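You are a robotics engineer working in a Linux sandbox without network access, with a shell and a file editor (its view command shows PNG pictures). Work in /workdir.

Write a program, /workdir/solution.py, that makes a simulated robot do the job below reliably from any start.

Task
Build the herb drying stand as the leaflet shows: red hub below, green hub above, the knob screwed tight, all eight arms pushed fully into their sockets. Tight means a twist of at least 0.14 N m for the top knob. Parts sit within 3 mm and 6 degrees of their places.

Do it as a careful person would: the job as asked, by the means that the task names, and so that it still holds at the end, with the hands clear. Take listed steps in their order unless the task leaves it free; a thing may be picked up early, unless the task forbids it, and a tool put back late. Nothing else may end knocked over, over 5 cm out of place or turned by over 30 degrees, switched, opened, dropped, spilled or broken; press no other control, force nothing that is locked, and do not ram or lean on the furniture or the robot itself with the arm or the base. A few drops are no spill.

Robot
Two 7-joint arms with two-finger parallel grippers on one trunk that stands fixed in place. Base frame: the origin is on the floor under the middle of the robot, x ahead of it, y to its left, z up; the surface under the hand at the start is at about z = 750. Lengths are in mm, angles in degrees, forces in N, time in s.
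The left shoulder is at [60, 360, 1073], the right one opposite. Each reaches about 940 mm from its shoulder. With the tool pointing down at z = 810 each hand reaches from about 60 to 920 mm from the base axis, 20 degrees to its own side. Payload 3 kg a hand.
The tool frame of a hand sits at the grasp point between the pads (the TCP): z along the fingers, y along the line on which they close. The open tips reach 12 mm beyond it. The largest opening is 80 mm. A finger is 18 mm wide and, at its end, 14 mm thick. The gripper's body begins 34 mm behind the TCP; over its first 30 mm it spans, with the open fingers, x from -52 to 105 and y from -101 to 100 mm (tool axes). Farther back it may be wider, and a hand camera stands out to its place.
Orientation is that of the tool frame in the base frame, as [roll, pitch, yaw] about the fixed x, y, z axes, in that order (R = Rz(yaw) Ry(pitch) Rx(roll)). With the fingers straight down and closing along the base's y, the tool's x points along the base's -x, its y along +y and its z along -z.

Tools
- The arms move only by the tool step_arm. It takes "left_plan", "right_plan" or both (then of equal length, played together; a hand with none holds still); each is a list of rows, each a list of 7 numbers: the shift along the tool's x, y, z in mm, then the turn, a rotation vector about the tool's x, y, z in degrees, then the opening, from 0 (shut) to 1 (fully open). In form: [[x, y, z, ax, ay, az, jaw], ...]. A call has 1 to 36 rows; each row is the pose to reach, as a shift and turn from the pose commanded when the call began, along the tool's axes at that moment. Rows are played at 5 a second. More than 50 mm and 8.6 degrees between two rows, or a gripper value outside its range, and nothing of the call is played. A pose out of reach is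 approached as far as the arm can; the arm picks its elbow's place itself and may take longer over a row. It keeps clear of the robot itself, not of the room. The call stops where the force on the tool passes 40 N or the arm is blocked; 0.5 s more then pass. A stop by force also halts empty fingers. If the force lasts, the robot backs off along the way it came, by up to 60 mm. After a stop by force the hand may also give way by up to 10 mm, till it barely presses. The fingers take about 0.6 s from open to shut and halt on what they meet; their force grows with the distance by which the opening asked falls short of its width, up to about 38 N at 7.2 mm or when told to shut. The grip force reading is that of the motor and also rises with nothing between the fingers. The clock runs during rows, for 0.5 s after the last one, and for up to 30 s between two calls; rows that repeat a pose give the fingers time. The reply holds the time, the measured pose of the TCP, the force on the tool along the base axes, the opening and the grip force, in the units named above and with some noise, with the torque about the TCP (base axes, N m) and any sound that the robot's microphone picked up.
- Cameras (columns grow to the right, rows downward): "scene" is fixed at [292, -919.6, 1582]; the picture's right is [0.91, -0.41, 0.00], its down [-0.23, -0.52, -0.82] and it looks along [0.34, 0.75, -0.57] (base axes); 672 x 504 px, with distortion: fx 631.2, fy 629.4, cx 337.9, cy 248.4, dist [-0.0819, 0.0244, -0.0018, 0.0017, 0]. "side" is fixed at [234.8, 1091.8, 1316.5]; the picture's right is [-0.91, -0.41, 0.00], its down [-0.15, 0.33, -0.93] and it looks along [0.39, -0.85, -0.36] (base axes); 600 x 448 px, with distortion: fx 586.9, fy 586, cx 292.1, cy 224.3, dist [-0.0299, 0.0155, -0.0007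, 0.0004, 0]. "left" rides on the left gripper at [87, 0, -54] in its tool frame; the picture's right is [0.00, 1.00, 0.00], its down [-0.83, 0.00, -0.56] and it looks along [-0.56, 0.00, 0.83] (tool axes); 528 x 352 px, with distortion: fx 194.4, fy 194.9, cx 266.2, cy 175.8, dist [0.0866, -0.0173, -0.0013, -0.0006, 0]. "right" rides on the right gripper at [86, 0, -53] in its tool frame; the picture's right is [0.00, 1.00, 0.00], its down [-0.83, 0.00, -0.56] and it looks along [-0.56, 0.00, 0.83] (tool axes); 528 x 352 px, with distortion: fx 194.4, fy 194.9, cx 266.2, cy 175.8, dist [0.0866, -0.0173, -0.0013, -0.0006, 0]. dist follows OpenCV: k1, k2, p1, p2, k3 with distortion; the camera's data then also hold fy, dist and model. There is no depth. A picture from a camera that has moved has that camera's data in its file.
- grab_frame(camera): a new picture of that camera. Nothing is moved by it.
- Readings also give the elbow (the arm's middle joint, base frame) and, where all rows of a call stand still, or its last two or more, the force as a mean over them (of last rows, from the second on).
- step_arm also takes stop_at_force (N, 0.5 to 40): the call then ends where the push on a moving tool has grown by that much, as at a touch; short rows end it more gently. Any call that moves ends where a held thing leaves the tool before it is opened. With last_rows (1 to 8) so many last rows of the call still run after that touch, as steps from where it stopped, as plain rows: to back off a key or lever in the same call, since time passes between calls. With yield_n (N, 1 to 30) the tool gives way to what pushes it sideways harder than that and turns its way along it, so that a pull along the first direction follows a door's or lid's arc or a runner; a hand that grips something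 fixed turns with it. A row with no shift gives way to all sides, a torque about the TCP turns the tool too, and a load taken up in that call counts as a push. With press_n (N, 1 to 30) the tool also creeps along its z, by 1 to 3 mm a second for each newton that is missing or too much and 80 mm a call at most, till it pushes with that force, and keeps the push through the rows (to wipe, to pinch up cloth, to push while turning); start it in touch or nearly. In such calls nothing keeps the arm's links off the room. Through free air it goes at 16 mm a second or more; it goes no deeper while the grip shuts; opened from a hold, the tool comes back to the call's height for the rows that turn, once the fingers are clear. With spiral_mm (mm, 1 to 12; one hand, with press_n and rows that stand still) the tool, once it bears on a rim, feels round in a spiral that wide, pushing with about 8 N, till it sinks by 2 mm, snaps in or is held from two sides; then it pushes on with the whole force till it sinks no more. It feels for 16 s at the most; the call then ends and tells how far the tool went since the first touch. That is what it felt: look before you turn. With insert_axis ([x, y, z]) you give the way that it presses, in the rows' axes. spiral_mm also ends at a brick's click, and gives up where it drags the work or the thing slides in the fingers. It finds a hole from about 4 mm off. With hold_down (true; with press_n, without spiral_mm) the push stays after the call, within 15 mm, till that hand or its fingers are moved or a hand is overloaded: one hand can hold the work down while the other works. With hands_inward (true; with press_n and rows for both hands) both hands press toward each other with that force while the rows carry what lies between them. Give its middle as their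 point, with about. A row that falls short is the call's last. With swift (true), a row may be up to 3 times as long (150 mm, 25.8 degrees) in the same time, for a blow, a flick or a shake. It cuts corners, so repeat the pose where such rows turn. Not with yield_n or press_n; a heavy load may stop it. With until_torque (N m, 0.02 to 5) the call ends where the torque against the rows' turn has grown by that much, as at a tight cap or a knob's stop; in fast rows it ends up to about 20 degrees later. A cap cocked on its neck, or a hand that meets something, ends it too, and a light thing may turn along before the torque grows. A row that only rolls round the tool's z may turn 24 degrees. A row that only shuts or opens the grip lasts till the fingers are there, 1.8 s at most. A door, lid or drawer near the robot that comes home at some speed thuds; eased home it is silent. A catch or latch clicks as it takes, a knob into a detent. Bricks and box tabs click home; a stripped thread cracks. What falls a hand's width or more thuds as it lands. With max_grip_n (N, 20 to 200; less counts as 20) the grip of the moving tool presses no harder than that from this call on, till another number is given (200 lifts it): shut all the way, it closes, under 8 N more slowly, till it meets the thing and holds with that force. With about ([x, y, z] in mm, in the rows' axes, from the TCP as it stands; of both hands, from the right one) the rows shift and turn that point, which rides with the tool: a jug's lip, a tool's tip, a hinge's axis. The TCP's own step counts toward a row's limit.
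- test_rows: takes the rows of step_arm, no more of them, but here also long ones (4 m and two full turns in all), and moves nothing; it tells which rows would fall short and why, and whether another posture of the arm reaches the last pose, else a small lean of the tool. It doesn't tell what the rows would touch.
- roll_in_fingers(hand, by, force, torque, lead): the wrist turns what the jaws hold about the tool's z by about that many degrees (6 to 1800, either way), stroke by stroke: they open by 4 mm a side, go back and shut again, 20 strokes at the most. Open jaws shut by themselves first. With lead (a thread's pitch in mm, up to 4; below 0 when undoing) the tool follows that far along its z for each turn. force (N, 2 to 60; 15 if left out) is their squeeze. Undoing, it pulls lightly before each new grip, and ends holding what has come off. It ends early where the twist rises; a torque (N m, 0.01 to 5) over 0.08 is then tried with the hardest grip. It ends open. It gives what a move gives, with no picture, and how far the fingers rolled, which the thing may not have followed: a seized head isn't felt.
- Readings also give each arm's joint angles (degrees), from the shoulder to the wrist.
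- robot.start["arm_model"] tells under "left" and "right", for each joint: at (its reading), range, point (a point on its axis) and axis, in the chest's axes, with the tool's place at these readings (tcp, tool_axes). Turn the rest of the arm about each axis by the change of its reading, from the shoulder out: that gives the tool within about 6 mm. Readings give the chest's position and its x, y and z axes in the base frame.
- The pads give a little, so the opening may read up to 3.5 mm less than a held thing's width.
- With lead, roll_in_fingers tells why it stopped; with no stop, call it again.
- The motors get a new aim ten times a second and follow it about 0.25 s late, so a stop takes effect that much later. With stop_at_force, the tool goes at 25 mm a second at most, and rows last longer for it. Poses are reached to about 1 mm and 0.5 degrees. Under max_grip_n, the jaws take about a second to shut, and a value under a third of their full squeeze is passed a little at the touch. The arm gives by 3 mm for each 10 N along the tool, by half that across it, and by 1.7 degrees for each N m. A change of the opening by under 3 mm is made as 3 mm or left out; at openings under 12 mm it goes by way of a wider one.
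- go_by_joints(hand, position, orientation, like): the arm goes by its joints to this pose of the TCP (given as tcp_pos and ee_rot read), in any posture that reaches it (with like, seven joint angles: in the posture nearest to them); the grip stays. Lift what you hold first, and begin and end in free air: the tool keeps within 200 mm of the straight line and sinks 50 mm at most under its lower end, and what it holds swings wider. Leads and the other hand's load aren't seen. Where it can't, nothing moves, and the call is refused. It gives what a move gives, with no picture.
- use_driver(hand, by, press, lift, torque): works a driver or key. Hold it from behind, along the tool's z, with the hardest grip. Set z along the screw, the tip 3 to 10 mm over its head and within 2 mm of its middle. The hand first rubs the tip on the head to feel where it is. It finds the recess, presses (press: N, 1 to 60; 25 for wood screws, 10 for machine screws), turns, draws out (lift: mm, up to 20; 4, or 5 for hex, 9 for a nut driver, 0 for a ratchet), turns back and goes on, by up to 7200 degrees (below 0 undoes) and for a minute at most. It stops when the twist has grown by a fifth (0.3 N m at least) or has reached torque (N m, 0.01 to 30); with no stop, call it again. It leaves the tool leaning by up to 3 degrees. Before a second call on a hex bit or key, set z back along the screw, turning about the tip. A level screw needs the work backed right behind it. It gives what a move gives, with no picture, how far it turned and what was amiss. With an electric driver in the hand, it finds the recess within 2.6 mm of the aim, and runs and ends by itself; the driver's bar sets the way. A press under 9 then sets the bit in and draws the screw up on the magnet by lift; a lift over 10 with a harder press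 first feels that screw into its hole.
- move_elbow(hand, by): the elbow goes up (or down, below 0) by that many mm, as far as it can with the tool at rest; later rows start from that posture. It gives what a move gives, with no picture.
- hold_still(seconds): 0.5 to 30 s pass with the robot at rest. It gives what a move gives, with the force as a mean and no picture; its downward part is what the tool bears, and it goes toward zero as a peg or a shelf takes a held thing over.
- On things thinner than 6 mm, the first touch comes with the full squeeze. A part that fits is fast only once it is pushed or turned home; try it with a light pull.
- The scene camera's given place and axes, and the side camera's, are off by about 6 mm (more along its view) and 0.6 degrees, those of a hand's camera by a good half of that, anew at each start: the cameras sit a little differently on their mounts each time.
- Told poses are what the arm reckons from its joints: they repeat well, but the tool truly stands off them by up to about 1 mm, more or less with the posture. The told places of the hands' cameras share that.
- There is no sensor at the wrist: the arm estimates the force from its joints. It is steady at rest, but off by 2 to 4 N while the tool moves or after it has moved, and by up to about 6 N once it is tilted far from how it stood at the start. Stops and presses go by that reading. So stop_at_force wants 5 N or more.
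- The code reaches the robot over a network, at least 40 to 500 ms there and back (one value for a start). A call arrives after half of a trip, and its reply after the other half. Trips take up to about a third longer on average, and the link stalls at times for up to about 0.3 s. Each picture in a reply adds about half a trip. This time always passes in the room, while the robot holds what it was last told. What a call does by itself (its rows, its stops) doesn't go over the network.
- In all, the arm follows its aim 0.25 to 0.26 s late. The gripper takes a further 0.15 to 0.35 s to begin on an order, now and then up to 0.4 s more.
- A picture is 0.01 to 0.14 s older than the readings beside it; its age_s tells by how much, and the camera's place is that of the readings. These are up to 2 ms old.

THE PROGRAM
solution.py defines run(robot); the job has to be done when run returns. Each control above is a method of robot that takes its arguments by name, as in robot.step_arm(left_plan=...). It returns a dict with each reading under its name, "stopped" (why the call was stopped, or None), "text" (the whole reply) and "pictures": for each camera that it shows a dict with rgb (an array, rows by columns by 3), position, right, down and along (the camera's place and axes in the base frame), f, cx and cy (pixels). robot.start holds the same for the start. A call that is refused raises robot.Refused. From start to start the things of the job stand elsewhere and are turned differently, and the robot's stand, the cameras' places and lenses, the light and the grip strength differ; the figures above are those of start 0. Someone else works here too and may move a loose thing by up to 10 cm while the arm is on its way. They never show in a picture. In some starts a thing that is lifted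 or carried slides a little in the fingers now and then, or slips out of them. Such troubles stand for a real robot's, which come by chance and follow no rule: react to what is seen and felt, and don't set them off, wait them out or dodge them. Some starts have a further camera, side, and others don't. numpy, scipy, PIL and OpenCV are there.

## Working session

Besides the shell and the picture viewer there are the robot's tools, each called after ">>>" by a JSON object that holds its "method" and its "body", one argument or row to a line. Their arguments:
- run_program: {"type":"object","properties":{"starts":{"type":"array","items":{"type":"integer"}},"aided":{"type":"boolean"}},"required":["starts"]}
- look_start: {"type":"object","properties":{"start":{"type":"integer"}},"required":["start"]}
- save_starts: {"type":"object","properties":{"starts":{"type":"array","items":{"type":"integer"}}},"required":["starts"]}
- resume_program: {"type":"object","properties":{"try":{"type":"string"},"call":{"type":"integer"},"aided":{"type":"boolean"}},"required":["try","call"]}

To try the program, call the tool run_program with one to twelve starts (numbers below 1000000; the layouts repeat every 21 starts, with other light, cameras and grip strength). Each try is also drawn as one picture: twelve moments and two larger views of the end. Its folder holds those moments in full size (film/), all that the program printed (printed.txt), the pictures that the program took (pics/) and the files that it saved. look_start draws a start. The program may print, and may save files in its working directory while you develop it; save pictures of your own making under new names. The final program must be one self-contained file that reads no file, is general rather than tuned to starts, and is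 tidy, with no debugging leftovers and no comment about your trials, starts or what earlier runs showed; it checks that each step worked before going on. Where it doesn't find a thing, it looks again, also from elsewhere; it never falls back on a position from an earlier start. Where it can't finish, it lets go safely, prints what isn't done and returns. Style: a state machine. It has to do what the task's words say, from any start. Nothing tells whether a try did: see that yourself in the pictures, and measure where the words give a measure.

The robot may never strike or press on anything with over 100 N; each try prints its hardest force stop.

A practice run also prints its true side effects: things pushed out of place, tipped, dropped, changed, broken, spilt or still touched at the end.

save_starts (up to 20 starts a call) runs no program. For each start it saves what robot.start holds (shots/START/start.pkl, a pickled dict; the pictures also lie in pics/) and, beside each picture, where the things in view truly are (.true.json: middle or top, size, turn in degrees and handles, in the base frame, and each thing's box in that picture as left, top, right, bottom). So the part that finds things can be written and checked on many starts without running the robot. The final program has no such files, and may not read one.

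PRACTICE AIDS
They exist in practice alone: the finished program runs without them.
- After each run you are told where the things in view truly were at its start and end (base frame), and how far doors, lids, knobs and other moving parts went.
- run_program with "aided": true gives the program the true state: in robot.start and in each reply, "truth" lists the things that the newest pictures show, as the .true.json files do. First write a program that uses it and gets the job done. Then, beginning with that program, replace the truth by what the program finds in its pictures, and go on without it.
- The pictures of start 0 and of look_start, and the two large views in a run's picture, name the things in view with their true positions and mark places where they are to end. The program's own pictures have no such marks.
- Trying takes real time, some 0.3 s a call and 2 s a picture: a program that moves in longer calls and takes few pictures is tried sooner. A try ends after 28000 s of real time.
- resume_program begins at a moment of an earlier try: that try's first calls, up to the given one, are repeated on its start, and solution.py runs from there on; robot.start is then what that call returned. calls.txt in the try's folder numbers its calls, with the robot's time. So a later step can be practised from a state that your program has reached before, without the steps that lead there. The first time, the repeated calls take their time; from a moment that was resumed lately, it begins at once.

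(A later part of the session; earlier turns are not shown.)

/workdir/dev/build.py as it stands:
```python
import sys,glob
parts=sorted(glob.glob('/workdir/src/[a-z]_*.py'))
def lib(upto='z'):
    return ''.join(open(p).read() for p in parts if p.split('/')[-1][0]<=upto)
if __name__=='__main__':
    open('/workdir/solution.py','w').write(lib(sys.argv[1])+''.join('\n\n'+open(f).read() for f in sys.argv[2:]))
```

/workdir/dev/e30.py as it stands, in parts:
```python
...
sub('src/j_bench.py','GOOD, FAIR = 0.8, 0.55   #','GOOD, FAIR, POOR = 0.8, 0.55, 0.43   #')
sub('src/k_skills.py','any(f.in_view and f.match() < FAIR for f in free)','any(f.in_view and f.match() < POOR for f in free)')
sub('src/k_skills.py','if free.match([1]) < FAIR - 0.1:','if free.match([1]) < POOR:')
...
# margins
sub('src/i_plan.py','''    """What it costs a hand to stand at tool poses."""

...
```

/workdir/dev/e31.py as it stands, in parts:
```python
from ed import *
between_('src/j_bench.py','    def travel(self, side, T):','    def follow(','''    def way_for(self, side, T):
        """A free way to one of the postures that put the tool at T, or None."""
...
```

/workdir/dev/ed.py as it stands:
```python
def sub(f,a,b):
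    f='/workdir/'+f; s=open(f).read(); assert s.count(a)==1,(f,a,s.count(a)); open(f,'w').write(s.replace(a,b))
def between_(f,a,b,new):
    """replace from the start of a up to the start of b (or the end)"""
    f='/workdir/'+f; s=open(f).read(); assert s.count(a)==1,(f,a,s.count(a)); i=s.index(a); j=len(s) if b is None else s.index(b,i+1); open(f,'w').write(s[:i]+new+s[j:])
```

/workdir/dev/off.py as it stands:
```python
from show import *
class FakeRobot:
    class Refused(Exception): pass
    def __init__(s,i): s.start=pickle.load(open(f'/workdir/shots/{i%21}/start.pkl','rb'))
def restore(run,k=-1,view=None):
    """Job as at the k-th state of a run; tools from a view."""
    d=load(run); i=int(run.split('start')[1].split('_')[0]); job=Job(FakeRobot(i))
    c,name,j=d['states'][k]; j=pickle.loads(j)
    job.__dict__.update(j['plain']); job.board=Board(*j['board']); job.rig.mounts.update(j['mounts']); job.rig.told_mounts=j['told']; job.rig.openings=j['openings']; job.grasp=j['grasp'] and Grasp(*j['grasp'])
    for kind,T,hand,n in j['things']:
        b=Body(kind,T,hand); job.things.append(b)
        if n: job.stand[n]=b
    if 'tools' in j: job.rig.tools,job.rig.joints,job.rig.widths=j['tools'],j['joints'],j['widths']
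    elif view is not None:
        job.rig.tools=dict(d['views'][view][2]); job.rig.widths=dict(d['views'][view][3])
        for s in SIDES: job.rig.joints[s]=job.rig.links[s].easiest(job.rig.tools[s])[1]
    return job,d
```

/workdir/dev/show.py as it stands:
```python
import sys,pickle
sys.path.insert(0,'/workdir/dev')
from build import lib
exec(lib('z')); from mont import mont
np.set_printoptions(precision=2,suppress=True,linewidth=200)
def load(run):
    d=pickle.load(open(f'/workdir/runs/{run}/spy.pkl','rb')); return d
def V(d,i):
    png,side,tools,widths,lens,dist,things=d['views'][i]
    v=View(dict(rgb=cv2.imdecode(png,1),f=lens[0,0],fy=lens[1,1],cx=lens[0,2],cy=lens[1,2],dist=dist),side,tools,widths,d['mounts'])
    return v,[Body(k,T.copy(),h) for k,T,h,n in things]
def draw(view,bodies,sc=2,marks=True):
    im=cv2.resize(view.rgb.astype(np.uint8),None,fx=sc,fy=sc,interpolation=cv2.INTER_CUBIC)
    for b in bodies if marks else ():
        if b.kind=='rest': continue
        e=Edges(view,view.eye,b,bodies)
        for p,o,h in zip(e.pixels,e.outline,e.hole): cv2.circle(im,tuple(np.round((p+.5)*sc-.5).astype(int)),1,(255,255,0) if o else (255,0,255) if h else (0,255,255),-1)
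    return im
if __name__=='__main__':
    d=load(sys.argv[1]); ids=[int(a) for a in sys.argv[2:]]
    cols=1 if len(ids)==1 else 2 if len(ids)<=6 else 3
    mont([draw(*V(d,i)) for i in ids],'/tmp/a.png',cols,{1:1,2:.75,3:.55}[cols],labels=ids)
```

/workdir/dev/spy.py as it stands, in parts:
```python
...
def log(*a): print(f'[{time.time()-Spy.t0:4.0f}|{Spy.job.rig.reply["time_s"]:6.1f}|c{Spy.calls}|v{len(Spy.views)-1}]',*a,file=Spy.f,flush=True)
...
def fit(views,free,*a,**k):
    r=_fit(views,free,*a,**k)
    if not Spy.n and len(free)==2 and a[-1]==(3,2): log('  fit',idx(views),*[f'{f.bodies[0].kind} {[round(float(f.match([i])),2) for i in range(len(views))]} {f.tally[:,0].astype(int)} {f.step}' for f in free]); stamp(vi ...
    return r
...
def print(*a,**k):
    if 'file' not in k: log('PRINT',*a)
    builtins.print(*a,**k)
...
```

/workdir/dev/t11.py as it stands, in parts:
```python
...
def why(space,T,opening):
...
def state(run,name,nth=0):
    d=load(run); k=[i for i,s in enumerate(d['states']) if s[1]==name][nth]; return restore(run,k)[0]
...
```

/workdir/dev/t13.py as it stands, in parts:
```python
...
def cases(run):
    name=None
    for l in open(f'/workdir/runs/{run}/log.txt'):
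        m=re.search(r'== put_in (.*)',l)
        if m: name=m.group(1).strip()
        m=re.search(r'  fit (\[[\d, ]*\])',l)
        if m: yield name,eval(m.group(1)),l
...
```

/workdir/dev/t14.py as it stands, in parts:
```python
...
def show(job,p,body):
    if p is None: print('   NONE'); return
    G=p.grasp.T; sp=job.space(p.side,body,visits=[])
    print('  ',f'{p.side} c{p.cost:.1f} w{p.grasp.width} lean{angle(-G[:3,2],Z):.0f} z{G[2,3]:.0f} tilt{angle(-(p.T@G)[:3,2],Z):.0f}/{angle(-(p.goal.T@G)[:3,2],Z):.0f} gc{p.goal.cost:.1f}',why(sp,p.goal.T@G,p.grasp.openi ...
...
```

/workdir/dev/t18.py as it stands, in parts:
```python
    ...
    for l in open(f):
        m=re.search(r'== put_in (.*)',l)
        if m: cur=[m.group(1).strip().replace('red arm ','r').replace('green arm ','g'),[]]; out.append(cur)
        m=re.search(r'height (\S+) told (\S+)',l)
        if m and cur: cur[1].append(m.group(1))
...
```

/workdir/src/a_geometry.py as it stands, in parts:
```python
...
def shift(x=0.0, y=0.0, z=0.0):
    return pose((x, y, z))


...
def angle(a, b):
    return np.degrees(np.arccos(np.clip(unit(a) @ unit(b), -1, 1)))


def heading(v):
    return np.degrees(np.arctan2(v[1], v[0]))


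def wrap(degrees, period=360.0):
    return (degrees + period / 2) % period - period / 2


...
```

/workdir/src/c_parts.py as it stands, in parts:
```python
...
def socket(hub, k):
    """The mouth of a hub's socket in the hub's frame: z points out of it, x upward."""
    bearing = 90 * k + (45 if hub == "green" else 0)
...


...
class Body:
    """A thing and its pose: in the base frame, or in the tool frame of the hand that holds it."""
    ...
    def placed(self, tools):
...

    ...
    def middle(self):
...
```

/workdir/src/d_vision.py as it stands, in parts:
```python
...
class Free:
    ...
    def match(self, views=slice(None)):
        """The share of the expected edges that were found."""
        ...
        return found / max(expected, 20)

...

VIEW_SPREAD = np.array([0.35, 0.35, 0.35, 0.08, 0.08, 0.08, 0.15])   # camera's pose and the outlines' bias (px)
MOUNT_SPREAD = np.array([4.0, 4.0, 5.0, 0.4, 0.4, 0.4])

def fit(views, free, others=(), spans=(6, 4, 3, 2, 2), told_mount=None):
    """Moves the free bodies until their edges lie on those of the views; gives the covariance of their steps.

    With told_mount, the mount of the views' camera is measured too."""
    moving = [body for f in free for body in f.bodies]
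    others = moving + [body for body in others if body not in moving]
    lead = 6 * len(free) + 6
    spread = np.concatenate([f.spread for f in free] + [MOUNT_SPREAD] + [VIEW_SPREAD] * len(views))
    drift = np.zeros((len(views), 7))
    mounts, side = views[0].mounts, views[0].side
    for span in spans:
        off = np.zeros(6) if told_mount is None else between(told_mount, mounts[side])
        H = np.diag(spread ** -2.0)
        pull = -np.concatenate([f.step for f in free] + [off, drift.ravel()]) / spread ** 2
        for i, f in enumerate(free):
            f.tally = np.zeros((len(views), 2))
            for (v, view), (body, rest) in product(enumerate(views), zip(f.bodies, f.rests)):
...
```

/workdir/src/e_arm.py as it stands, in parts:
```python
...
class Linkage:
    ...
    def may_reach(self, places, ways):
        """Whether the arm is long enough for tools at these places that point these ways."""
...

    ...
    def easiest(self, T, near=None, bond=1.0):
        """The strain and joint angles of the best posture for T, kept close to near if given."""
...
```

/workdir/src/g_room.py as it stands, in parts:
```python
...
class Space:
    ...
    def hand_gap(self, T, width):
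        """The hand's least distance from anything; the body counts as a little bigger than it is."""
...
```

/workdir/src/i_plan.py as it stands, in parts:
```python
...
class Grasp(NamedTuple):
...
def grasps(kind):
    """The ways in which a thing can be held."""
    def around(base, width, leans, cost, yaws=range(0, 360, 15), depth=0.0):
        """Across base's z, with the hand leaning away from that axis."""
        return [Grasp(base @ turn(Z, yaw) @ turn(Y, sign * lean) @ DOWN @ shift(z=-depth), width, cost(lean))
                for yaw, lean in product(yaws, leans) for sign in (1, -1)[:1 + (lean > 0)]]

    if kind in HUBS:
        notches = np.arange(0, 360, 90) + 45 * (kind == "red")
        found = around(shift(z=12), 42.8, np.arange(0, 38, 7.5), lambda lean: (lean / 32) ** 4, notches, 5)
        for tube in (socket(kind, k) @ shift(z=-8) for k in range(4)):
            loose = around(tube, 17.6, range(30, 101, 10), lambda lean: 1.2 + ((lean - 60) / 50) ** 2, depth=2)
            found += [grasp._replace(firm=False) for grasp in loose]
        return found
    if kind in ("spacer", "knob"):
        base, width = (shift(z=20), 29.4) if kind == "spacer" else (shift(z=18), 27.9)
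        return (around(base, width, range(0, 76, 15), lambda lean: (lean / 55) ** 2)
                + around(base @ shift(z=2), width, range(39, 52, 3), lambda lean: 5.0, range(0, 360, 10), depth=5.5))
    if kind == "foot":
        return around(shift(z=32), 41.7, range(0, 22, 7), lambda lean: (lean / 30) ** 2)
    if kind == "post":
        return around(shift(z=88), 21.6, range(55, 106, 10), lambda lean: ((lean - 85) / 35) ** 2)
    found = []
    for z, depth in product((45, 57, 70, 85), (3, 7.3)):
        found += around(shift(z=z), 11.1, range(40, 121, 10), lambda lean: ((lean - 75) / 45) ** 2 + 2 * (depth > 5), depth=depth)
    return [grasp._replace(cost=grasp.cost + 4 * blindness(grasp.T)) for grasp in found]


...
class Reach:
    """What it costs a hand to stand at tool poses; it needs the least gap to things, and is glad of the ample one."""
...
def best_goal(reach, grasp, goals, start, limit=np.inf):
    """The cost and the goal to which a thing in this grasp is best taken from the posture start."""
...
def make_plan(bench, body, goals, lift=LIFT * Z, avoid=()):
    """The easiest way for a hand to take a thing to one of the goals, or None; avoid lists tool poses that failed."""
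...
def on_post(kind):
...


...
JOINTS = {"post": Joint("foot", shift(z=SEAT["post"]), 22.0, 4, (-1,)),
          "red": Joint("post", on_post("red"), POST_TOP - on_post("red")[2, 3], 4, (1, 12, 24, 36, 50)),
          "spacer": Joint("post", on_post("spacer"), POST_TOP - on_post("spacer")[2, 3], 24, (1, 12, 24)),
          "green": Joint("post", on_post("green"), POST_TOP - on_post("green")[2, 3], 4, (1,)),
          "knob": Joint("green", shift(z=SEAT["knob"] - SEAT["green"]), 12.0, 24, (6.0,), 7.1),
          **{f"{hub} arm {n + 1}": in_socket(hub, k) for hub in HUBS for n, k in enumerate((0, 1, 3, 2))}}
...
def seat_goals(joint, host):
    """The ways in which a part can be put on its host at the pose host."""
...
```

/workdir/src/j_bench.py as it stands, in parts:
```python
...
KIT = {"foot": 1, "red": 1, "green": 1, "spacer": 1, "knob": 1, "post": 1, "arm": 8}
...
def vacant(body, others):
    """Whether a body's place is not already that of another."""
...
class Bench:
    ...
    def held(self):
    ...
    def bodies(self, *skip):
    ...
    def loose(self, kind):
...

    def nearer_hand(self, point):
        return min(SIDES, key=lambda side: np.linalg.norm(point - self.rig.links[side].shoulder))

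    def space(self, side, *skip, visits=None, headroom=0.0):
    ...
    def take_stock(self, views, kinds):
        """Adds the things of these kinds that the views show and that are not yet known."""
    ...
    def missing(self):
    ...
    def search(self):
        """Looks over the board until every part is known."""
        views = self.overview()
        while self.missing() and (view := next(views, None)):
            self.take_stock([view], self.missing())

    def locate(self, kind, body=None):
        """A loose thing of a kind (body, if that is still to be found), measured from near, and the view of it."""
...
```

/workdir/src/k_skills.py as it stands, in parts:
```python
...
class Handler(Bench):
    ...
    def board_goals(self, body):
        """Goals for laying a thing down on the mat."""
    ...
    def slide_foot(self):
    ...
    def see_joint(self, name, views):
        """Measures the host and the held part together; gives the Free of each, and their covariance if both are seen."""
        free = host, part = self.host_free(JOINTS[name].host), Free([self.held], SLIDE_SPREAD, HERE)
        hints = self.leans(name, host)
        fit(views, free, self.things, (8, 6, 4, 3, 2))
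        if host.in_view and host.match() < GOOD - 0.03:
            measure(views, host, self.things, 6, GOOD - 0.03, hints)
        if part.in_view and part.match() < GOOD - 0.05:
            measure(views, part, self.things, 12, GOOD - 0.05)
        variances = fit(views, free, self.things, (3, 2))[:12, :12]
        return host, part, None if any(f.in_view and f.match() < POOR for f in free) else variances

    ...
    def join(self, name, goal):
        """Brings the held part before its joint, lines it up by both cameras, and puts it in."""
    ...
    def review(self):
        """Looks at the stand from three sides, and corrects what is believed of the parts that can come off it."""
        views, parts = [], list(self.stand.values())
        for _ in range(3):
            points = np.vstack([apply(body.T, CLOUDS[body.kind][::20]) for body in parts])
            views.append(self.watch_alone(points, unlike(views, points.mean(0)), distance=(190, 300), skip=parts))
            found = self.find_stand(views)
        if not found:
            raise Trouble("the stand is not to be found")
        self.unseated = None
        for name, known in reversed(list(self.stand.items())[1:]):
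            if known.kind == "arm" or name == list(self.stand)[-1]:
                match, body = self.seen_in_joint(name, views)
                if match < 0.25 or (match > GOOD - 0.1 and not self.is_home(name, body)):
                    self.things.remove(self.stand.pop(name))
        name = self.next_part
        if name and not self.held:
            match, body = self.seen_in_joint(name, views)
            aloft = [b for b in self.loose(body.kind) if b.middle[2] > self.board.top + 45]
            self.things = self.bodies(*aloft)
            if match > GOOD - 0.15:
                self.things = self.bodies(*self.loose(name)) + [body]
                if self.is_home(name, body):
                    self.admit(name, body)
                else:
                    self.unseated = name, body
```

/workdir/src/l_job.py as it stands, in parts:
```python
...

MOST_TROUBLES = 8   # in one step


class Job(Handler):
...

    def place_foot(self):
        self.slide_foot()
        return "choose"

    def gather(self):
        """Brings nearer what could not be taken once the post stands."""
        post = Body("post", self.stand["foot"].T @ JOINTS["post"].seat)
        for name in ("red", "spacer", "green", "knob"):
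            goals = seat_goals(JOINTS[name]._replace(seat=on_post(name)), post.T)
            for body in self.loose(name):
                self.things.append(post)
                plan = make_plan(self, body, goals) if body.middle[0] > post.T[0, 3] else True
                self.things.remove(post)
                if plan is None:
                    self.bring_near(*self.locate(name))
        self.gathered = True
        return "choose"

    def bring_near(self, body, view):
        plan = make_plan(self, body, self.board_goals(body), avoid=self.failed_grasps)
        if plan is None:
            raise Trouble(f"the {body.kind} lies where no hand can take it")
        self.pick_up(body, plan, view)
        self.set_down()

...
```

```bash
cd /workdir && cat > dev/t21.py <<'EOF'
from t11 import *
import time
job=state('030_start15','recover',0); body=job.loose('green')[0]
print(body.middle, body.T[:3,2], job.board.T[:3,3], job.board.half)
side='right'; sp=job.space(side,visits=[]); lf=job.space(side,body,visits=[])
goals=job.board_goals(body); print(len(goals))
taking=Reach(sp,least=-100)
rows=[]
for g in grasps('green'):
    tool=body.T@g.T
    if tool[2,2]>-0.45: continue
    if not sp.link.may_reach(tool[:3,3],tool[:3,2]): continue
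    s,q=sp.link.easiest(tool)
    if q is None: continue
    gap=sp.hand_gap(tool,g.opening)
    s2=[sp.link.easiest(T)[0] for T in (tool@shift(z=-45),shift(z=50)@tool)]
    rows.append((gap,s,s2,g))
rows.sort(key=lambda r:-r[0])
for gap,s,s2,g in rows[:25]:
    tool=body.T@g.T
    r=best_goal(Reach(lf),g,goals,sp.link.easiest(tool)[1])
    print(f'{gap:.1f} s{s:.1f} {np.round(s2,1)} w{g.width} lean{angle(-g.T[:3,2],Z):.0f} tilt{angle(-tool[:3,2],Z):.0f}',why(sp,tool,g.opening),'goal',round(r[0],1))
EOF
cd dev && OMP_NUM_THREADS=1 python3 t21.py
```

```text
[ 910.61 -418.4   765.43] [0.13 0.06 0.99] [ 738.87 -101.12  759.  ] [150.67 421.46]
345
0.7 s1.1 [0.  0.4] w42.8 lean30 tilt24 board0.7(box1) thing3.1(box1 at [ 899. -386.  770.]) strain1.1 arm99.34896213152581 goal 1.9
0.1 s0.2 [0. 0.] w42.8 lean37 tilt31 board0.1(box1) thing3.2(box1 at [ 899. -386.  770.]) strain0.2 arm83.71254795645825 goal 1.9
-0.8 s1.9 [0.4 1. ] w17.6 lean25 tilt17 board-0.8(box1) thing8.7(box1 at [ 908. -435.  764.]) strain1.9 arm109.26337054053567 goal 1.6
-1.7 s1.8 [0.9 1.5] w17.6 lean35 tilt27 board-1.7(box0) thing8.2(box0 at [ 917. -444.  765.]) strain1.8 arm99.32535750743648 goal 1.6
-2.2 s0.2 [0.1 0.2] w17.6 lean45 tilt37 board-2.2(box0) thing7.9(box0 at [ 920. -447.  766.]) strain0.2 arm85.27503578766448 goal 1.6
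-3.1 s1.1 [0.  0.4] w42.8 lean30 tilt24 board-3.1(box10) thing3.1(box0 at [ 899. -386.  770.]) strain1.1 arm99.34896213152592 goal 2.0
-5.6 s1.1 [0.1 0.5] w17.6 lean20 tilt14 board-5.6(box0) thing8.0(box1 at [ 920. -447.  766.]) strain1.1 arm111.54258242787012 goal 2.9
-5.6 s6.6 [3.3 4.6] w17.6 lean20 tilt14 board-5.6(box1) thing8.0(box0 at [ 920. -447.  766.]) strain6.6 arm111.54258242786966 goal 3.1
-6.0 s1.9 [0.9 1.6] w17.6 lean46 tilt39 board-6.0(box0) thing7.2(box1 at [ 896. -412.  775.]) strain1.9 arm82.38100546545616 goal 4.0
-6.0 s0.3 [0.  0.1] w17.6 lean35 tilt27 board-6.0(box10) thing8.2(box1 at [ 917. -444.  765.]) strain0.3 arm99.32535750743614 goal 5.0
-6.8 s0.1 [0. 0.] w17.6 lean28 tilt20 board-6.8(box0) thing6.9(box7 at [ 778. -384.  774.]) strain0.1 arm106.39341441329475 goal 3.8
-6.8 s1.9 [1.3 1.7] w17.6 lean28 tilt20 board-6.8(box1) thing6.9(box7 at [ 778. -384.  774.]) strain1.9 arm106.39341441329486 goal 3.8
-7.0 s2.4 [0.4 1.2] w17.6 lean20 tilt15 board-7.0(box0) thing8.0(box1 at [ 929. -394.  762.]) strain2.4 arm107.34049251933106 goal 2.7
-7.0 s2.4 [0.4 1.2] w17.6 lean20 tilt15 board-7.0(box1) thing8.0(box0 at [ 929. -394.  762.]) strain2.4 arm107.34049251933106 goal 2.7
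-7.7 s0.3 [0.2 0.3] w17.6 lean37 tilt29 board-7.7(box1) thing0.1(box7 at [ 778. -389.  774.]) strain0.3 arm96.9171783795731 goal 4.0
-7.8 s0.0 [0. 0.] w17.6 lean37 tilt29 board-7.8(box10) thing0.1(box7 at [ 778. -389.  774.]) strain0.0 arm96.91717837957299 goal inf
-7.9 s2.4 [0.6 1.2] w17.6 lean37 tilt30 board-7.9(box10) thing7.0(box0 at [ 888. -400.  771.]) strain2.4 arm95.60486384109095 goal inf
-8.0 s0.8 [0.  0.3] w17.6 lean28 tilt24 board-8.0(box0) thing6.8(box7 at [ 772. -408.  777.]) strain0.8 arm98.96200951048672 goal 3.7
-8.0 s0.8 [0.  0.3] w17.6 lean28 tilt24 board-8.0(box1) thing6.2(box10 at [ 818. -283.  778.]) strain0.8 arm98.96200951048672 goal 4.0
-8.0 s2.0 [0.4 0.8] w17.6 lean45 tilt44 board-8.0(box6) thing7.9(box1 at [ 929. -394.  762.]) strain2.0 arm49.69592606391075 goal 2.0
-8.2 s0.1 [0.1 0.1] w17.6 lean46 tilt38 board-8.2(box1) thing-5.2(box7 at [ 778. -394.  774.]) strain0.1 arm83.40180496338246 goal 4.1
-8.6 s0.4 [0.1 0.1] w17.6 lean37 tilt34 board-8.6(box0) thing0.9(box7 at [ 775. -402.  773.]) strain0.4 arm86.37657052769941 goal 4.1
-8.8 s0.4 [0.1 0.2] w17.6 lean46 tilt44 board-8.8(box0) thing-5.3(box7 at [ 783. -394.  774.]) strain0.4 arm52.08610987090702 goal 4.5
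-10.5 s1.8 [0.  0.5] w17.6 lean39 tilt32 board-10.5(box6) thing-3.6(box6 at [ 882. -438.  783.]) strain1.8 arm69.36241856165145 goal inf
-10.9 s1.8 [0.  0.5] w17.6 lean39 tilt32 board-10.9(box10) thing-3.6(box6 at [ 882. -438.  783.]) strain1.8 arm69.36241856165103 goal inf
```

```bash
cd /workdir/dev && OMP_NUM_THREADS=1 python3 show.py 030_start15 16 24 25 26
```

```text
(no output)
```

View /tmp/a.png

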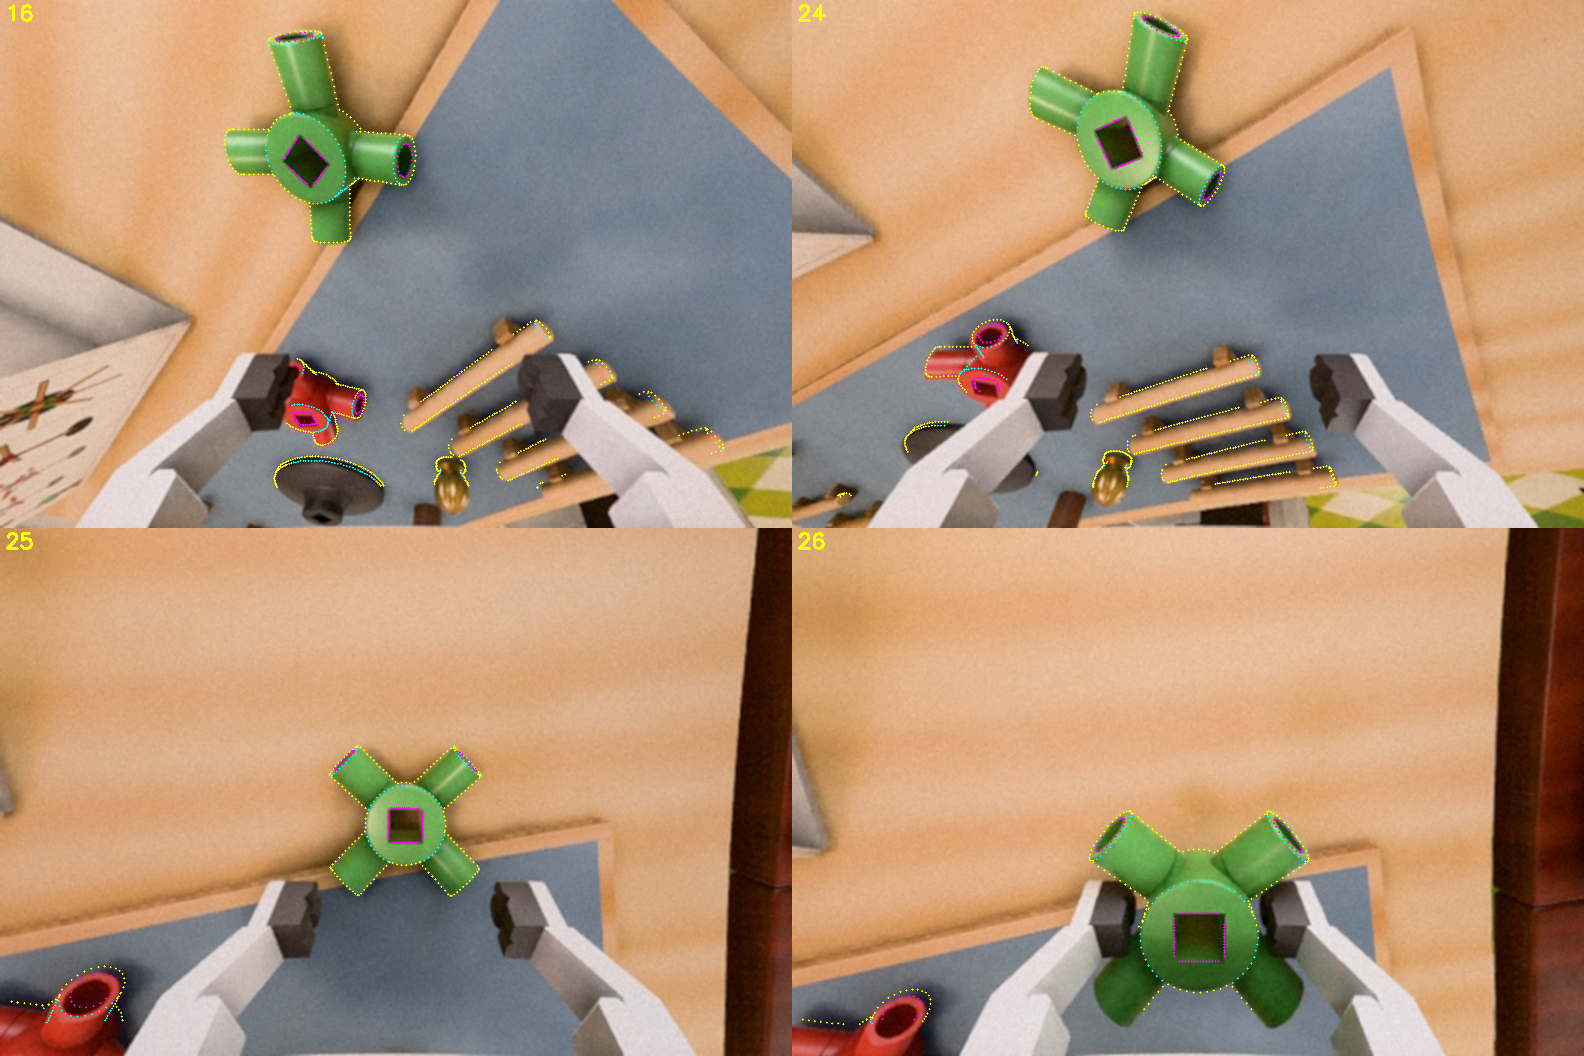

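```bash
cd /workdir && cat > /tmp/e1.py <<'EOF'
import sys; sys.path.insert(0,'/workdir/dev')
from ed import *
sub('src/i_plan.py','''        for tube in (socket(kind, k) @ shift(z=-8) for k in range(4)):
            loose = around(tube, 17.6, range(30, 101, 10), lambda lean: 1.2 + ((lean - 60) / 50) ** 2, depth=2)
            found += [grasp._replace(firm=False) for grasp in loose]
        return found
''','''        loose = around(shift(z=12), 42.8, np.arange(0, 46, 7.5), lambda lean: 2.0, notches, 8)
        for k, depth in product(range(4), (2, 6)):
            tube = socket(kind, k) @ shift(z=-8)
            loose += around(tube, 17.6, range(30, 101, 10), lambda lean: 0.6 * depth + ((lean - 60) / 50) ** 2, depth=depth)
        return found + [grasp._replace(firm=False) for grasp in loose]
''')
sub('src/j_bench.py','''        """Looks over the board until every part is known."""
        views = self.overview()
        while self.missing() and (view := next(views, None)):
            self.take_stock([view], self.missing())
''','''        """Looks over the board until every part is known. If one stays lost, it may have been taken for another."""
        overview, views = self.overview(), []
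        while self.missing() and (view := next(overview, None)):
            views.append(view)
            self.take_stock([view], self.missing())
        if self.missing():
            lying = [b for kind in KIT for b in self.loose(kind) if b.hand is None and not self.aloft(b)]
            self.things = self.bodies(*lying)
            self.take_stock(views, KIT)
            for body in lying:
                if body.kind in self.missing() and vacant(body, self.things):
                    self.things.append(body)
''')
sub('src/j_bench.py','''    def nearer_hand(self''','''    def aloft(self, body):
        return body.middle[2] > self.board.top + 45

    def nearer_hand(self''')
sub('src/k_skills.py','''            aloft = [b for b in self.loose(body.kind) if b.middle[2] > self.board.top + 45]
            self.things = self.bodies(*aloft)
''','''            self.things = self.bodies(*filter(self.aloft, self.loose(body.kind)))
''')
sub('src/l_job.py','''    def place_foot(self):
        self.slide_foot()''','''    def place_foot(self):
        self.search()
        self.slide_foot()''')
between_('src/l_job.py','''    def gather(self):''','''    def bring_near''','''    def gather(self):
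        """Brings nearer what would be hard to take from behind the stand."""
        post = self.stand["foot"].T @ JOINTS["post"].seat
        to_come = [Body("post", post)]
        for name in ("red", "spacer", "green", "knob"):
            goals = seat_goals(JOINTS[name]._replace(seat=on_post(name)), post)
            for body in self.loose(name):
                self.things += to_come
                plan = body.middle[0] < post[0, 3] or make_plan(self, body, goals)
                self.things = self.bodies(*to_come)
                if plan is None or (plan is not True and plan.cost > HARD):
                    self.bring_near(*self.locate(name))
            to_come.append(Body(name, post @ on_post(name)))
        self.gathered = True
        return "choose"

''')
EOF
python3 /tmp/e1.py; sed -n 84,108p runs/030_start15/log.txt | cut -c1-260
```

```text
[ 606| 261.5|c96|v29] == put_in post
[ 613| 268.3|c101|v30]   measure post [30] 0.86 [113] [ 0.08  0.   -0.12  0.3  -0.05 -0.04]
[ 614| 268.3|c101|v30]   fit [30] foot [0.0] [0] [ 0.64  0.16  0.   -0.    0.01 -0.  ] post [0.87] [113] [-0.02  0.04  0.    0.06  0.   -0.01]
[ 614| 268.3|c101|v30]   gauge doubt 1.56
[ 617| 270.9|c103|v31]   fit [31] foot [0.0] [0] [-0.26 -0.1  -0.01  0.   -0.   -0.  ] post [0.88] [113] [-0.01 -0.03  0.   -0.2  -0.02 -0.01]
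[ 617| 270.9|c103|v31]   gauge doubt 1.539
[ 635| 270.9|c103|v31]   vantage right n6 far230 rise42 head-156 lean40 17.9s
[ 642| 278.8|c106|v32]   fit [31, 32] foot [0.0, 0.89] [  0 132] [-0.57  0.47 -0.04  0.23 -0.36 -0.24] post [0.88, 0.89] [113 233] [ 0.38  0.52  0.64  0.67 -0.16 -0.11]
[ 642| 278.8|c106|v32]   gauge doubt 0.364
[ 656| 278.8|c106|v32]   vantage right n6 far203 rise32 head-85 lean27 14.0s
[ 664| 286.6|c109|v33]   fit [31, 32, 33] foot [0.0, 0.9, 0.76] [  0 130 127] [-0.14  0.44 -0.07  0.24 -0.05 -0.04] post [0.69, 0.89, 0.95] [111 233  94] [ 0.62  0.51 -0.28  1.03  0.17 -0.34]
[ 664| 286.6|c109|v33]   gauge doubt 0.202
[ 670| 288.6|c112|v35]   fit [32, 34, 35] foot [0.9, 0.81, 0.0] [130 119   0] [ 0.01  0.07 -0.01  0.06 -0.03 -0.1 ] post [0.89, 0.92, 0.3] [233  94 114] [-0.01  0.32  0.05  0.91 -0.03  0.15]
[ 670| 288.6|c112|v35]   gauge doubt 0.207
[ 674| 291.3|c115|v37]   fit [36, 37] foot [0.0, 0.72] [  0 107] [-0.26  0.54  0.27  0.11  0.38 -0.  ] post [0.68, 0.81] [131  80] [ 0.16 -0.31 -0.76  2.36  0.67 -0.15]
[ 674| 291.3|c115|v37]   height 19.5 told 19.5 F [-3.3  2.8  5.2]
[ 679| 295.0|c119|v39]   fit [38, 39] foot [0.81, 0.0] [107   0] [-0.2   0.67  0.21  0.14  0.34 -0.  ] post [0.83, 0.73] [ 94 130] [ 0.07 -0.36 -0.76  2.39  0.66 -0.18]
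[ 679| 295.0|c119|v39]   gauge doubt 0.596
[ 684| 297.4|c122|v41]   fit [40, 41] foot [0.0, 0.75] [  0 109] [ 0.01  0.09  0.23  0.07  0.32 -0.  ] post [0.67, 0.8] [132  79] [ 0.15 -0.01 -0.1   0.22 -0.01  0.01]
[ 684| 297.4|c122|v41]   height 19.5 told 19.6 F [-0.9  2.2  6. ]
[ 690| 301.2|c126|v43]   fit [42, 43] foot [0.86, 0.0] [122   0] [ 0.18  0.56 -0.04  0.11  0.4  -0.09] post [0.83, 0.66] [ 94 132] [ 0.27  0.07 -0.04  0.05  0.16 -0.01]
[ 690| 301.2|c126|v43]   gauge doubt 0.559
[ 694| 303.6|c129|v45]   fit [44, 45] foot [0.0, 0.82] [  0 103] [-0.09  0.17  0.15  0.06  0.21  0.  ] post [0.48, 0.7] [106  78] [ 0.01  0.01 -0.05  0.52 -0.01  0.1 ]
[ 694| 303.6|c129|v45]   height 19.9 told 20.0 F [-1.5  1.5  5.6]
[ 696| 306.1|c130|v45] PRINT put_in: the post does not go in
```

```bash
cd /workdir && cat > /tmp/e2.py <<'EOF'
import sys; sys.path.insert(0,'/workdir/dev')
from ed import *
sub('src/d_vision.py','''VIEW_SPREAD = np.array([0.35, 0.35, 0.35, 0.08, 0.08, 0.08, 0.15])   # camera's pose and the outlines' bias (px)
''','''# How far a camera's pose and the outlines (px) may be off: in any view, and in that of a hand on what it holds.
VIEW_SPREAD = np.array([0.75, 0.75, 0.75, 0.1, 0.1, 0.1, 0.15])
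OWN_SPREAD = np.array([0.3, 0.3, 0.3, 0.08, 0.08, 0.08, 0.15])
''')
sub('src/d_vision.py','''    spread = np.concatenate([f.spread for f in free] + [MOUNT_SPREAD] + [VIEW_SPREAD] * len(views))
''','''    cameras = [OWN_SPREAD if any(body.hand == view.side for body in moving) else VIEW_SPREAD for view in views]
    spread = np.concatenate([f.spread for f in free] + [MOUNT_SPREAD] + cameras)
''')
sub('src/k_skills.py','''variances = fit(views, free, self.things, (3, 2))[:12, :12]''','''variances = fit(views, free, self.things, (5, 3, 2, 2))[:12, :12]''')
sub('dev/spy.py','a[-1]==(3,2)','a[-1]==(5,3,2,2)')
sub('src/l_job.py','''MOST_TROUBLES = 8   # in one step
''','''MOST_TROUBLES = 8   # in one step
HARD = 7.0          # the cost of a plan that leaves no margin
''')
EOF
python3 /tmp/e2.py
cat > dev/t22.py <<'EOF'
from off import *
import re,sys
import show
G=show.__dict__
def joins(run):
    out=[];k=-1
    for l in open(f'/workdir/runs/{run}/log.txt'):
        if '] == ' in l:
            k+=1; cur=None
            m=re.search(r'== put_in (.*)',l)
            if m: cur=dict(k=k,name=m.group(1).strip(),fits=[],heights=[]); out.append(cur)
        m=re.search(r'  fit (\[[\d, ]*\])',l)
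        if m and cur is not None: last=eval(m.group(1))
        if 'gauge doubt' in l and cur is not None and not cur['heights']: cur['fits'].append(last)
        m=re.search(r'  height (\S+) told (\S+)',l)
        if m and cur is not None: cur['heights'].append((last,m.group(1),m.group(2)))
    return out
variants={'old':(0.35,0.35),'new':(0.75,0.3)}
if __name__=='__main__':
  for run in sys.argv[2:]:
    for J in joins(run):
        if not re.search(sys.argv[1],J['name']) or not J['fits']: continue
        res=[]
        for tag,(a,b) in variants.items():
            G['VIEW_SPREAD'][:3]=a; G['OWN_SPREAD'][:3]=b
            job,d=restore(run,J['k']); order=['foot']+list(JOINTS); job.stand=dict(sorted(job.stand.items(),key=lambda kv:order.index(kv[0])))
            name=J['name']; joint=JOINTS[name]
            for ids in J['fits']:
                views=[V(d,i)[0] for i in ids]; job.rig.tools=views[-1].tools
                host,part,var=job.see_joint(name,views)
            S=inverse(job.stand[joint.host].T@joint.seat)@job.held.placed(job.rig.tools)
            roll=wrap(heading(S[:3,0]),90) if joint.headings==4 else 0
            res.append(f'{tag}: xy{S[:2,3]} z{S[2,3]:.1f} roll{roll:5.1f} tilt{angle(S[:3,2],Z):.1f} h{[round(float(host.match([i])),2) for i in range(len(views))]} p{[round(float(part.match([i])),2) for i in range(len(views))]}')
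        print(run[9:],f'{name:12}',' | '.join(res),len(J['heights']),flush=True)
EOF
cd dev; (OMP_NUM_THREADS=1 python3 t22.py 'post|red$|green$' 030_start15 030_start19 030_start22 030_start25 030_start27 > /tmp/o1 2>&1 &  OMP_NUM_THREADS=1 python3 t22.py 'post|red$|green$' 030_start28 030_start29 030_start31 030_start32 030_start33 030_start34 >/tmp/o2 2>&1; wait); cat /tmp/o1 /tmp/o2
```

```text
15 post         old: xy[-0.04  0.09] z24.9 roll  1.2 tilt0.2 h[0.92, 0.83, 0.0] p[0.88, 0.99, 0.87] | new: xy[-0.2   0.18] z24.8 roll -0.7 tilt0.3 h[0.92, 0.85, 0.0] p[0.89, 0.99, 0.92] 3
15 post         old: xy[ 0.29 -0.04] z25.3 roll  0.1 tilt0.3 h[0.91, 0.92, 0.0] p[0.97, 0.99, 0.9] | new: xy[ 0.32 -0.01] z25.3 roll  0.3 tilt0.3 h[0.91, 0.92, 0.0] p[0.97, 0.99, 0.9] 2
15 red          old: xy[-0.51  0.65] z96.7 roll -0.2 tilt0.2 h[0.95, 0.91] p[0.86, 0.99] | new: xy[-0.51  0.65] z96.7 roll -0.2 tilt0.2 h[0.95, 0.91] p[0.85, 0.99] 2
19 post         old: xy[0.28 0.54] z24.1 roll -0.9 tilt0.7 h[0.82, 0.72, 0.0] p[0.96, 0.93, 0.93] | new: xy[0.08 0.86] z24.3 roll -0.7 tilt0.3 h[0.82, 0.74, 0.0] p[0.96, 0.93, 0.93] 2
19 red          old: xy[-0.1  -0.37] z97.4 roll -0.2 tilt0.8 h[0.97, 0.93, 0.96] p[0.94, 0.89, 0.86] | new: xy[-0.09 -0.36] z97.4 roll -0.3 tilt0.8 h[0.97, 0.93, 0.96] p[0.94, 0.89, 0.86] 2
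19 green        old: xy[-0.14  0.63] z41.3 roll  0.1 tilt0.4 h[0.98, 0.97, 0.8] p[0.95, 0.83, 0.96] | new: xy[-0.15  0.61] z41.3 roll  0.1 tilt0.4 h[0.98, 0.97, 0.8] p[0.95, 0.83, 0.96] 2
22 post         old: xy[-0.16 -0.82] z25.6 roll  0.3 tilt0.2 h[0.93, 0.74, 0.0] p[0.98, 1.0, 0.98] | new: xy[-0.1  -0.78] z25.6 roll  0.5 tilt0.2 h[0.93, 0.73, 0.0] p[0.99, 1.0, 0.98] 2
22 red          old: xy[ 0.13 -0.33] z97.3 roll  0.1 tilt0.2 h[0.97, 0.95] p[0.87, 0.99] | new: xy[ 0.14 -0.31] z97.3 roll  0.1 tilt0.2 h[0.97, 0.95] p[0.87, 0.99] 2
22 green        old: xy[ 0.14 -0.17] z41.2 roll  0.6 tilt0.8 h[0.93, 0.94, 0.81] p[0.79, 0.84, 0.99] | new: xy[-0.01 -0.32] z41.1 roll  0.4 tilt1.0 h[0.93, 0.95, 0.83] p[0.8, 0.85, 0.99] 2
25 post         old: xy[ 0.03 -0.35] z25.2 roll  0.5 tilt0.3 h[0.9, 0.81, 0.0] p[0.93, 0.98, 0.93] | new: xy[-0.02 -0.38] z25.1 roll  0.1 tilt0.2 h[0.91, 0.81, 0.0] p[0.94, 0.96, 0.91] 2
25 red          old: xy[-0.46  0.13] z97.2 roll -0.1 tilt0.3 h[0.96, 0.94] p[0.91, 0.96] | new: xy[-0.44  0.19] z97.4 roll -0.1 tilt0.3 h[0.96, 0.94] p[0.92, 0.96] 2
25 green        old: xy[-0.03 -0.05] z40.9 roll -0.1 tilt0.4 h[0.95, 0.97, 0.98] p[0.7, 0.9, 0.89] | new: xy[-0.03 -0.04] z41.0 roll -0.0 tilt0.4 h[0.94, 0.97, 0.98] p[0.71, 0.9, 0.89] 2
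27 post         old: xy[-0.18  1.01] z24.9 roll  0.3 tilt0.3 h[0.8, 0.82, 0.0] p[0.97, 0.96, 0.97] | new: xy[-0.2   1.02] z24.9 roll  0.3 tilt0.3 h[0.79, 0.82, 0.0] p[0.97, 0.96, 0.97] 2
27 red          old: xy[ 0.33 -0.05] z96.5 roll  0.2 tilt0.5 h[0.97, 0.99] p[0.95, 0.94] | new: xy[ 0.35 -0.05] z96.5 roll  0.2 tilt0.5 h[0.97, 0.98] p[0.95, 0.93] 2
27 green        old: xy[ 0.38 -0.06] z40.7 roll  0.4 tilt0.1 h[0.98, 0.99] p[0.8, 0.91] | new: xy[ 0.38 -0.04] z40.7 roll  0.4 tilt0.2 h[0.98, 0.99] p[0.8, 0.91] 2
28 post         old: xy[-1.14 -0.16] z25.1 roll  1.1 tilt0.2 h[0.94, 0.97, 0.0] p[0.98, 0.96, 0.95] | new: xy[-1.03 -0.17] z25.2 roll  1.2 tilt0.0 h[0.94, 0.96, 0.0] p[0.98, 0.97, 0.96] 2
28 red          old: xy[-0.4   0.39] z97.1 roll -0.3 tilt0.2 h[0.98, 0.97] p[0.88, 0.92] | new: xy[-0.41  0.37] z97.2 roll -0.2 tilt0.2 h[0.98, 0.97] p[0.88, 0.92] 2
28 green        old: xy[-0.64 -0.17] z41.6 roll -0.2 tilt0.3 h[0.9, 0.91, 0.99] p[0.77, 0.8, 0.98] | new: xy[-0.65 -0.15] z41.6 roll -0.2 tilt0.2 h[0.9, 0.9, 0.99] p[0.78, 0.8, 0.98] 2
29 post         old: xy[ 0.88 -0.44] z25.5 roll  0.2 tilt0.8 h[0.84, 0.92, 0.0] p[0.91, 0.98, 0.89] | new: xy[ 0.94 -0.56] z25.6 roll  0.5 tilt0.8 h[0.85, 0.92, 0.0] p[0.91, 0.98, 0.89] 2
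29 red          old: xy[ 0.06 -0.53] z96.9 roll  0.1 tilt0.3 h[0.98, 0.96, 0.96] p[0.96, 0.79, 0.96] | new: xy[ 0.06 -0.54] z97.0 roll  0.0 tilt0.3 h[0.98, 0.96, 0.96] p[0.96, 0.79, 0.96] 2
29 green        old: xy[-0.33 -0.23] z40.9 roll  0.0 tilt0.5 h[0.95, 0.95, 1.0] p[0.91, 0.95, 0.95] | new: xy[-0.32 -0.22] z40.9 roll  0.0 tilt0.5 h[0.95, 0.95, 1.0] p[0.9, 0.95, 0.95] 2
31 post         old: xy[ 0.91 -0.34] z24.2 roll  0.7 tilt0.9 h[0.45, 0.72, 0.0] p[0.97, 0.97, 0.95] | new: xy[ 0.67 -1.07] z24.1 roll  0.4 tilt1.1 h[0.48, 0.71, 0.0] p[0.98, 0.96, 0.95] 2
31 red          old: xy[-0.28 -0.03] z97.6 roll  0.1 tilt0.3 h[0.91, 0.9, 0.94] p[0.76, 0.82, 0.95] | new: xy[-0.26 -0.05] z97.7 roll  0.0 tilt0.4 h[0.9, 0.9, 0.94] p[0.77, 0.8, 0.95] 2
31 green        old: xy[ 0.73 -0.39] z41.0 roll  0.3 tilt0.7 h[0.97, 0.93, 0.9] p[0.8, 0.8, 0.87] | new: xy[ 0.76 -0.42] z40.9 roll  0.3 tilt0.6 h[0.97, 0.93, 0.88] p[0.8, 0.81, 0.88] 2
32 post         old: xy[-0.01 -0.56] z24.7 roll  0.3 tilt0.5 h[0.85, 0.84, 0.0] p[0.95, 1.0, 0.84] | new: xy[ 0.21 -0.86] z24.7 roll  0.0 tilt0.7 h[0.78, 0.84, 0.0] p[0.95, 1.0, 0.84] 2
32 red          old: xy[ 0.09 -0.37] z96.9 roll  0.2 tilt0.2 h[0.97, 0.96] p[0.84, 0.96] | new: xy[ 0.08 -0.37] z97.0 roll  0.2 tilt0.2 h[0.97, 0.96] p[0.84, 0.96] 2
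32 green        old: xy[ 0.06 -0.2 ] z40.9 roll  0.4 tilt0.1 h[0.96, 0.99] p[0.77, 0.96] | new: xy[ 0.05 -0.21] z40.9 roll  0.4 tilt0.1 h[0.96, 0.99] p[0.77, 0.96] 2
33 post         old: xy[-0.04 -0.39] z25.5 roll  0.1 tilt0.4 h[0.85, 0.94, 0.0] p[0.89, 0.99, 0.91] | new: xy[-0.09 -0.44] z25.6 roll  0.2 tilt0.4 h[0.85, 0.94, 0.0] p[0.89, 1.0, 0.91] 2
33 red          old: xy[-0.11  0.34] z96.7 roll -0.3 tilt0.3 h[0.96, 0.96] p[0.8, 0.95] | new: xy[-0.15  0.35] z96.7 roll -0.3 tilt0.3 h[0.96, 0.96] p[0.8, 0.95] 2
33 green        old: xy[-0.17  0.04] z41.4 roll  0.2 tilt0.1 h[0.91, 0.94, 0.98] p[0.73, 0.68, 0.84] | new: xy[-0.17  0.04] z41.4 roll  0.1 tilt0.1 h[0.91, 0.94, 0.98] p[0.73, 0.67, 0.84] 2
34 post         old: xy[0.03 0.05] z24.9 roll -2.6 tilt0.4 h[0.8, 0.74, 0.0] p[0.9, 0.98, 0.94] | new: xy[ 0.02 -0.03] z24.7 roll -2.3 tilt0.3 h[0.78, 0.73, 0.0] p[0.9, 0.98, 0.93] 2
34 red          old: xy[-0.35 -0.37] z97.0 roll -1.0 tilt0.3 h[0.84, 0.94] p[0.95, 0.88] | new: xy[-0.36 -0.32] z97.1 roll -1.2 tilt0.3 h[0.84, 0.94] p[0.95, 0.88] 2
34 green        old: xy[ 0.11 -0.21] z40.9 roll  0.2 tilt0.1 h[0.9, 0.91, 1.0] p[0.85, 0.69, 0.94] | new: xy[ 0.12 -0.2 ] z40.9 roll  0.2 tilt0.1 h[0.9, 0.91, 1.0] p[0.86, 0.69, 0.94] 2
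```

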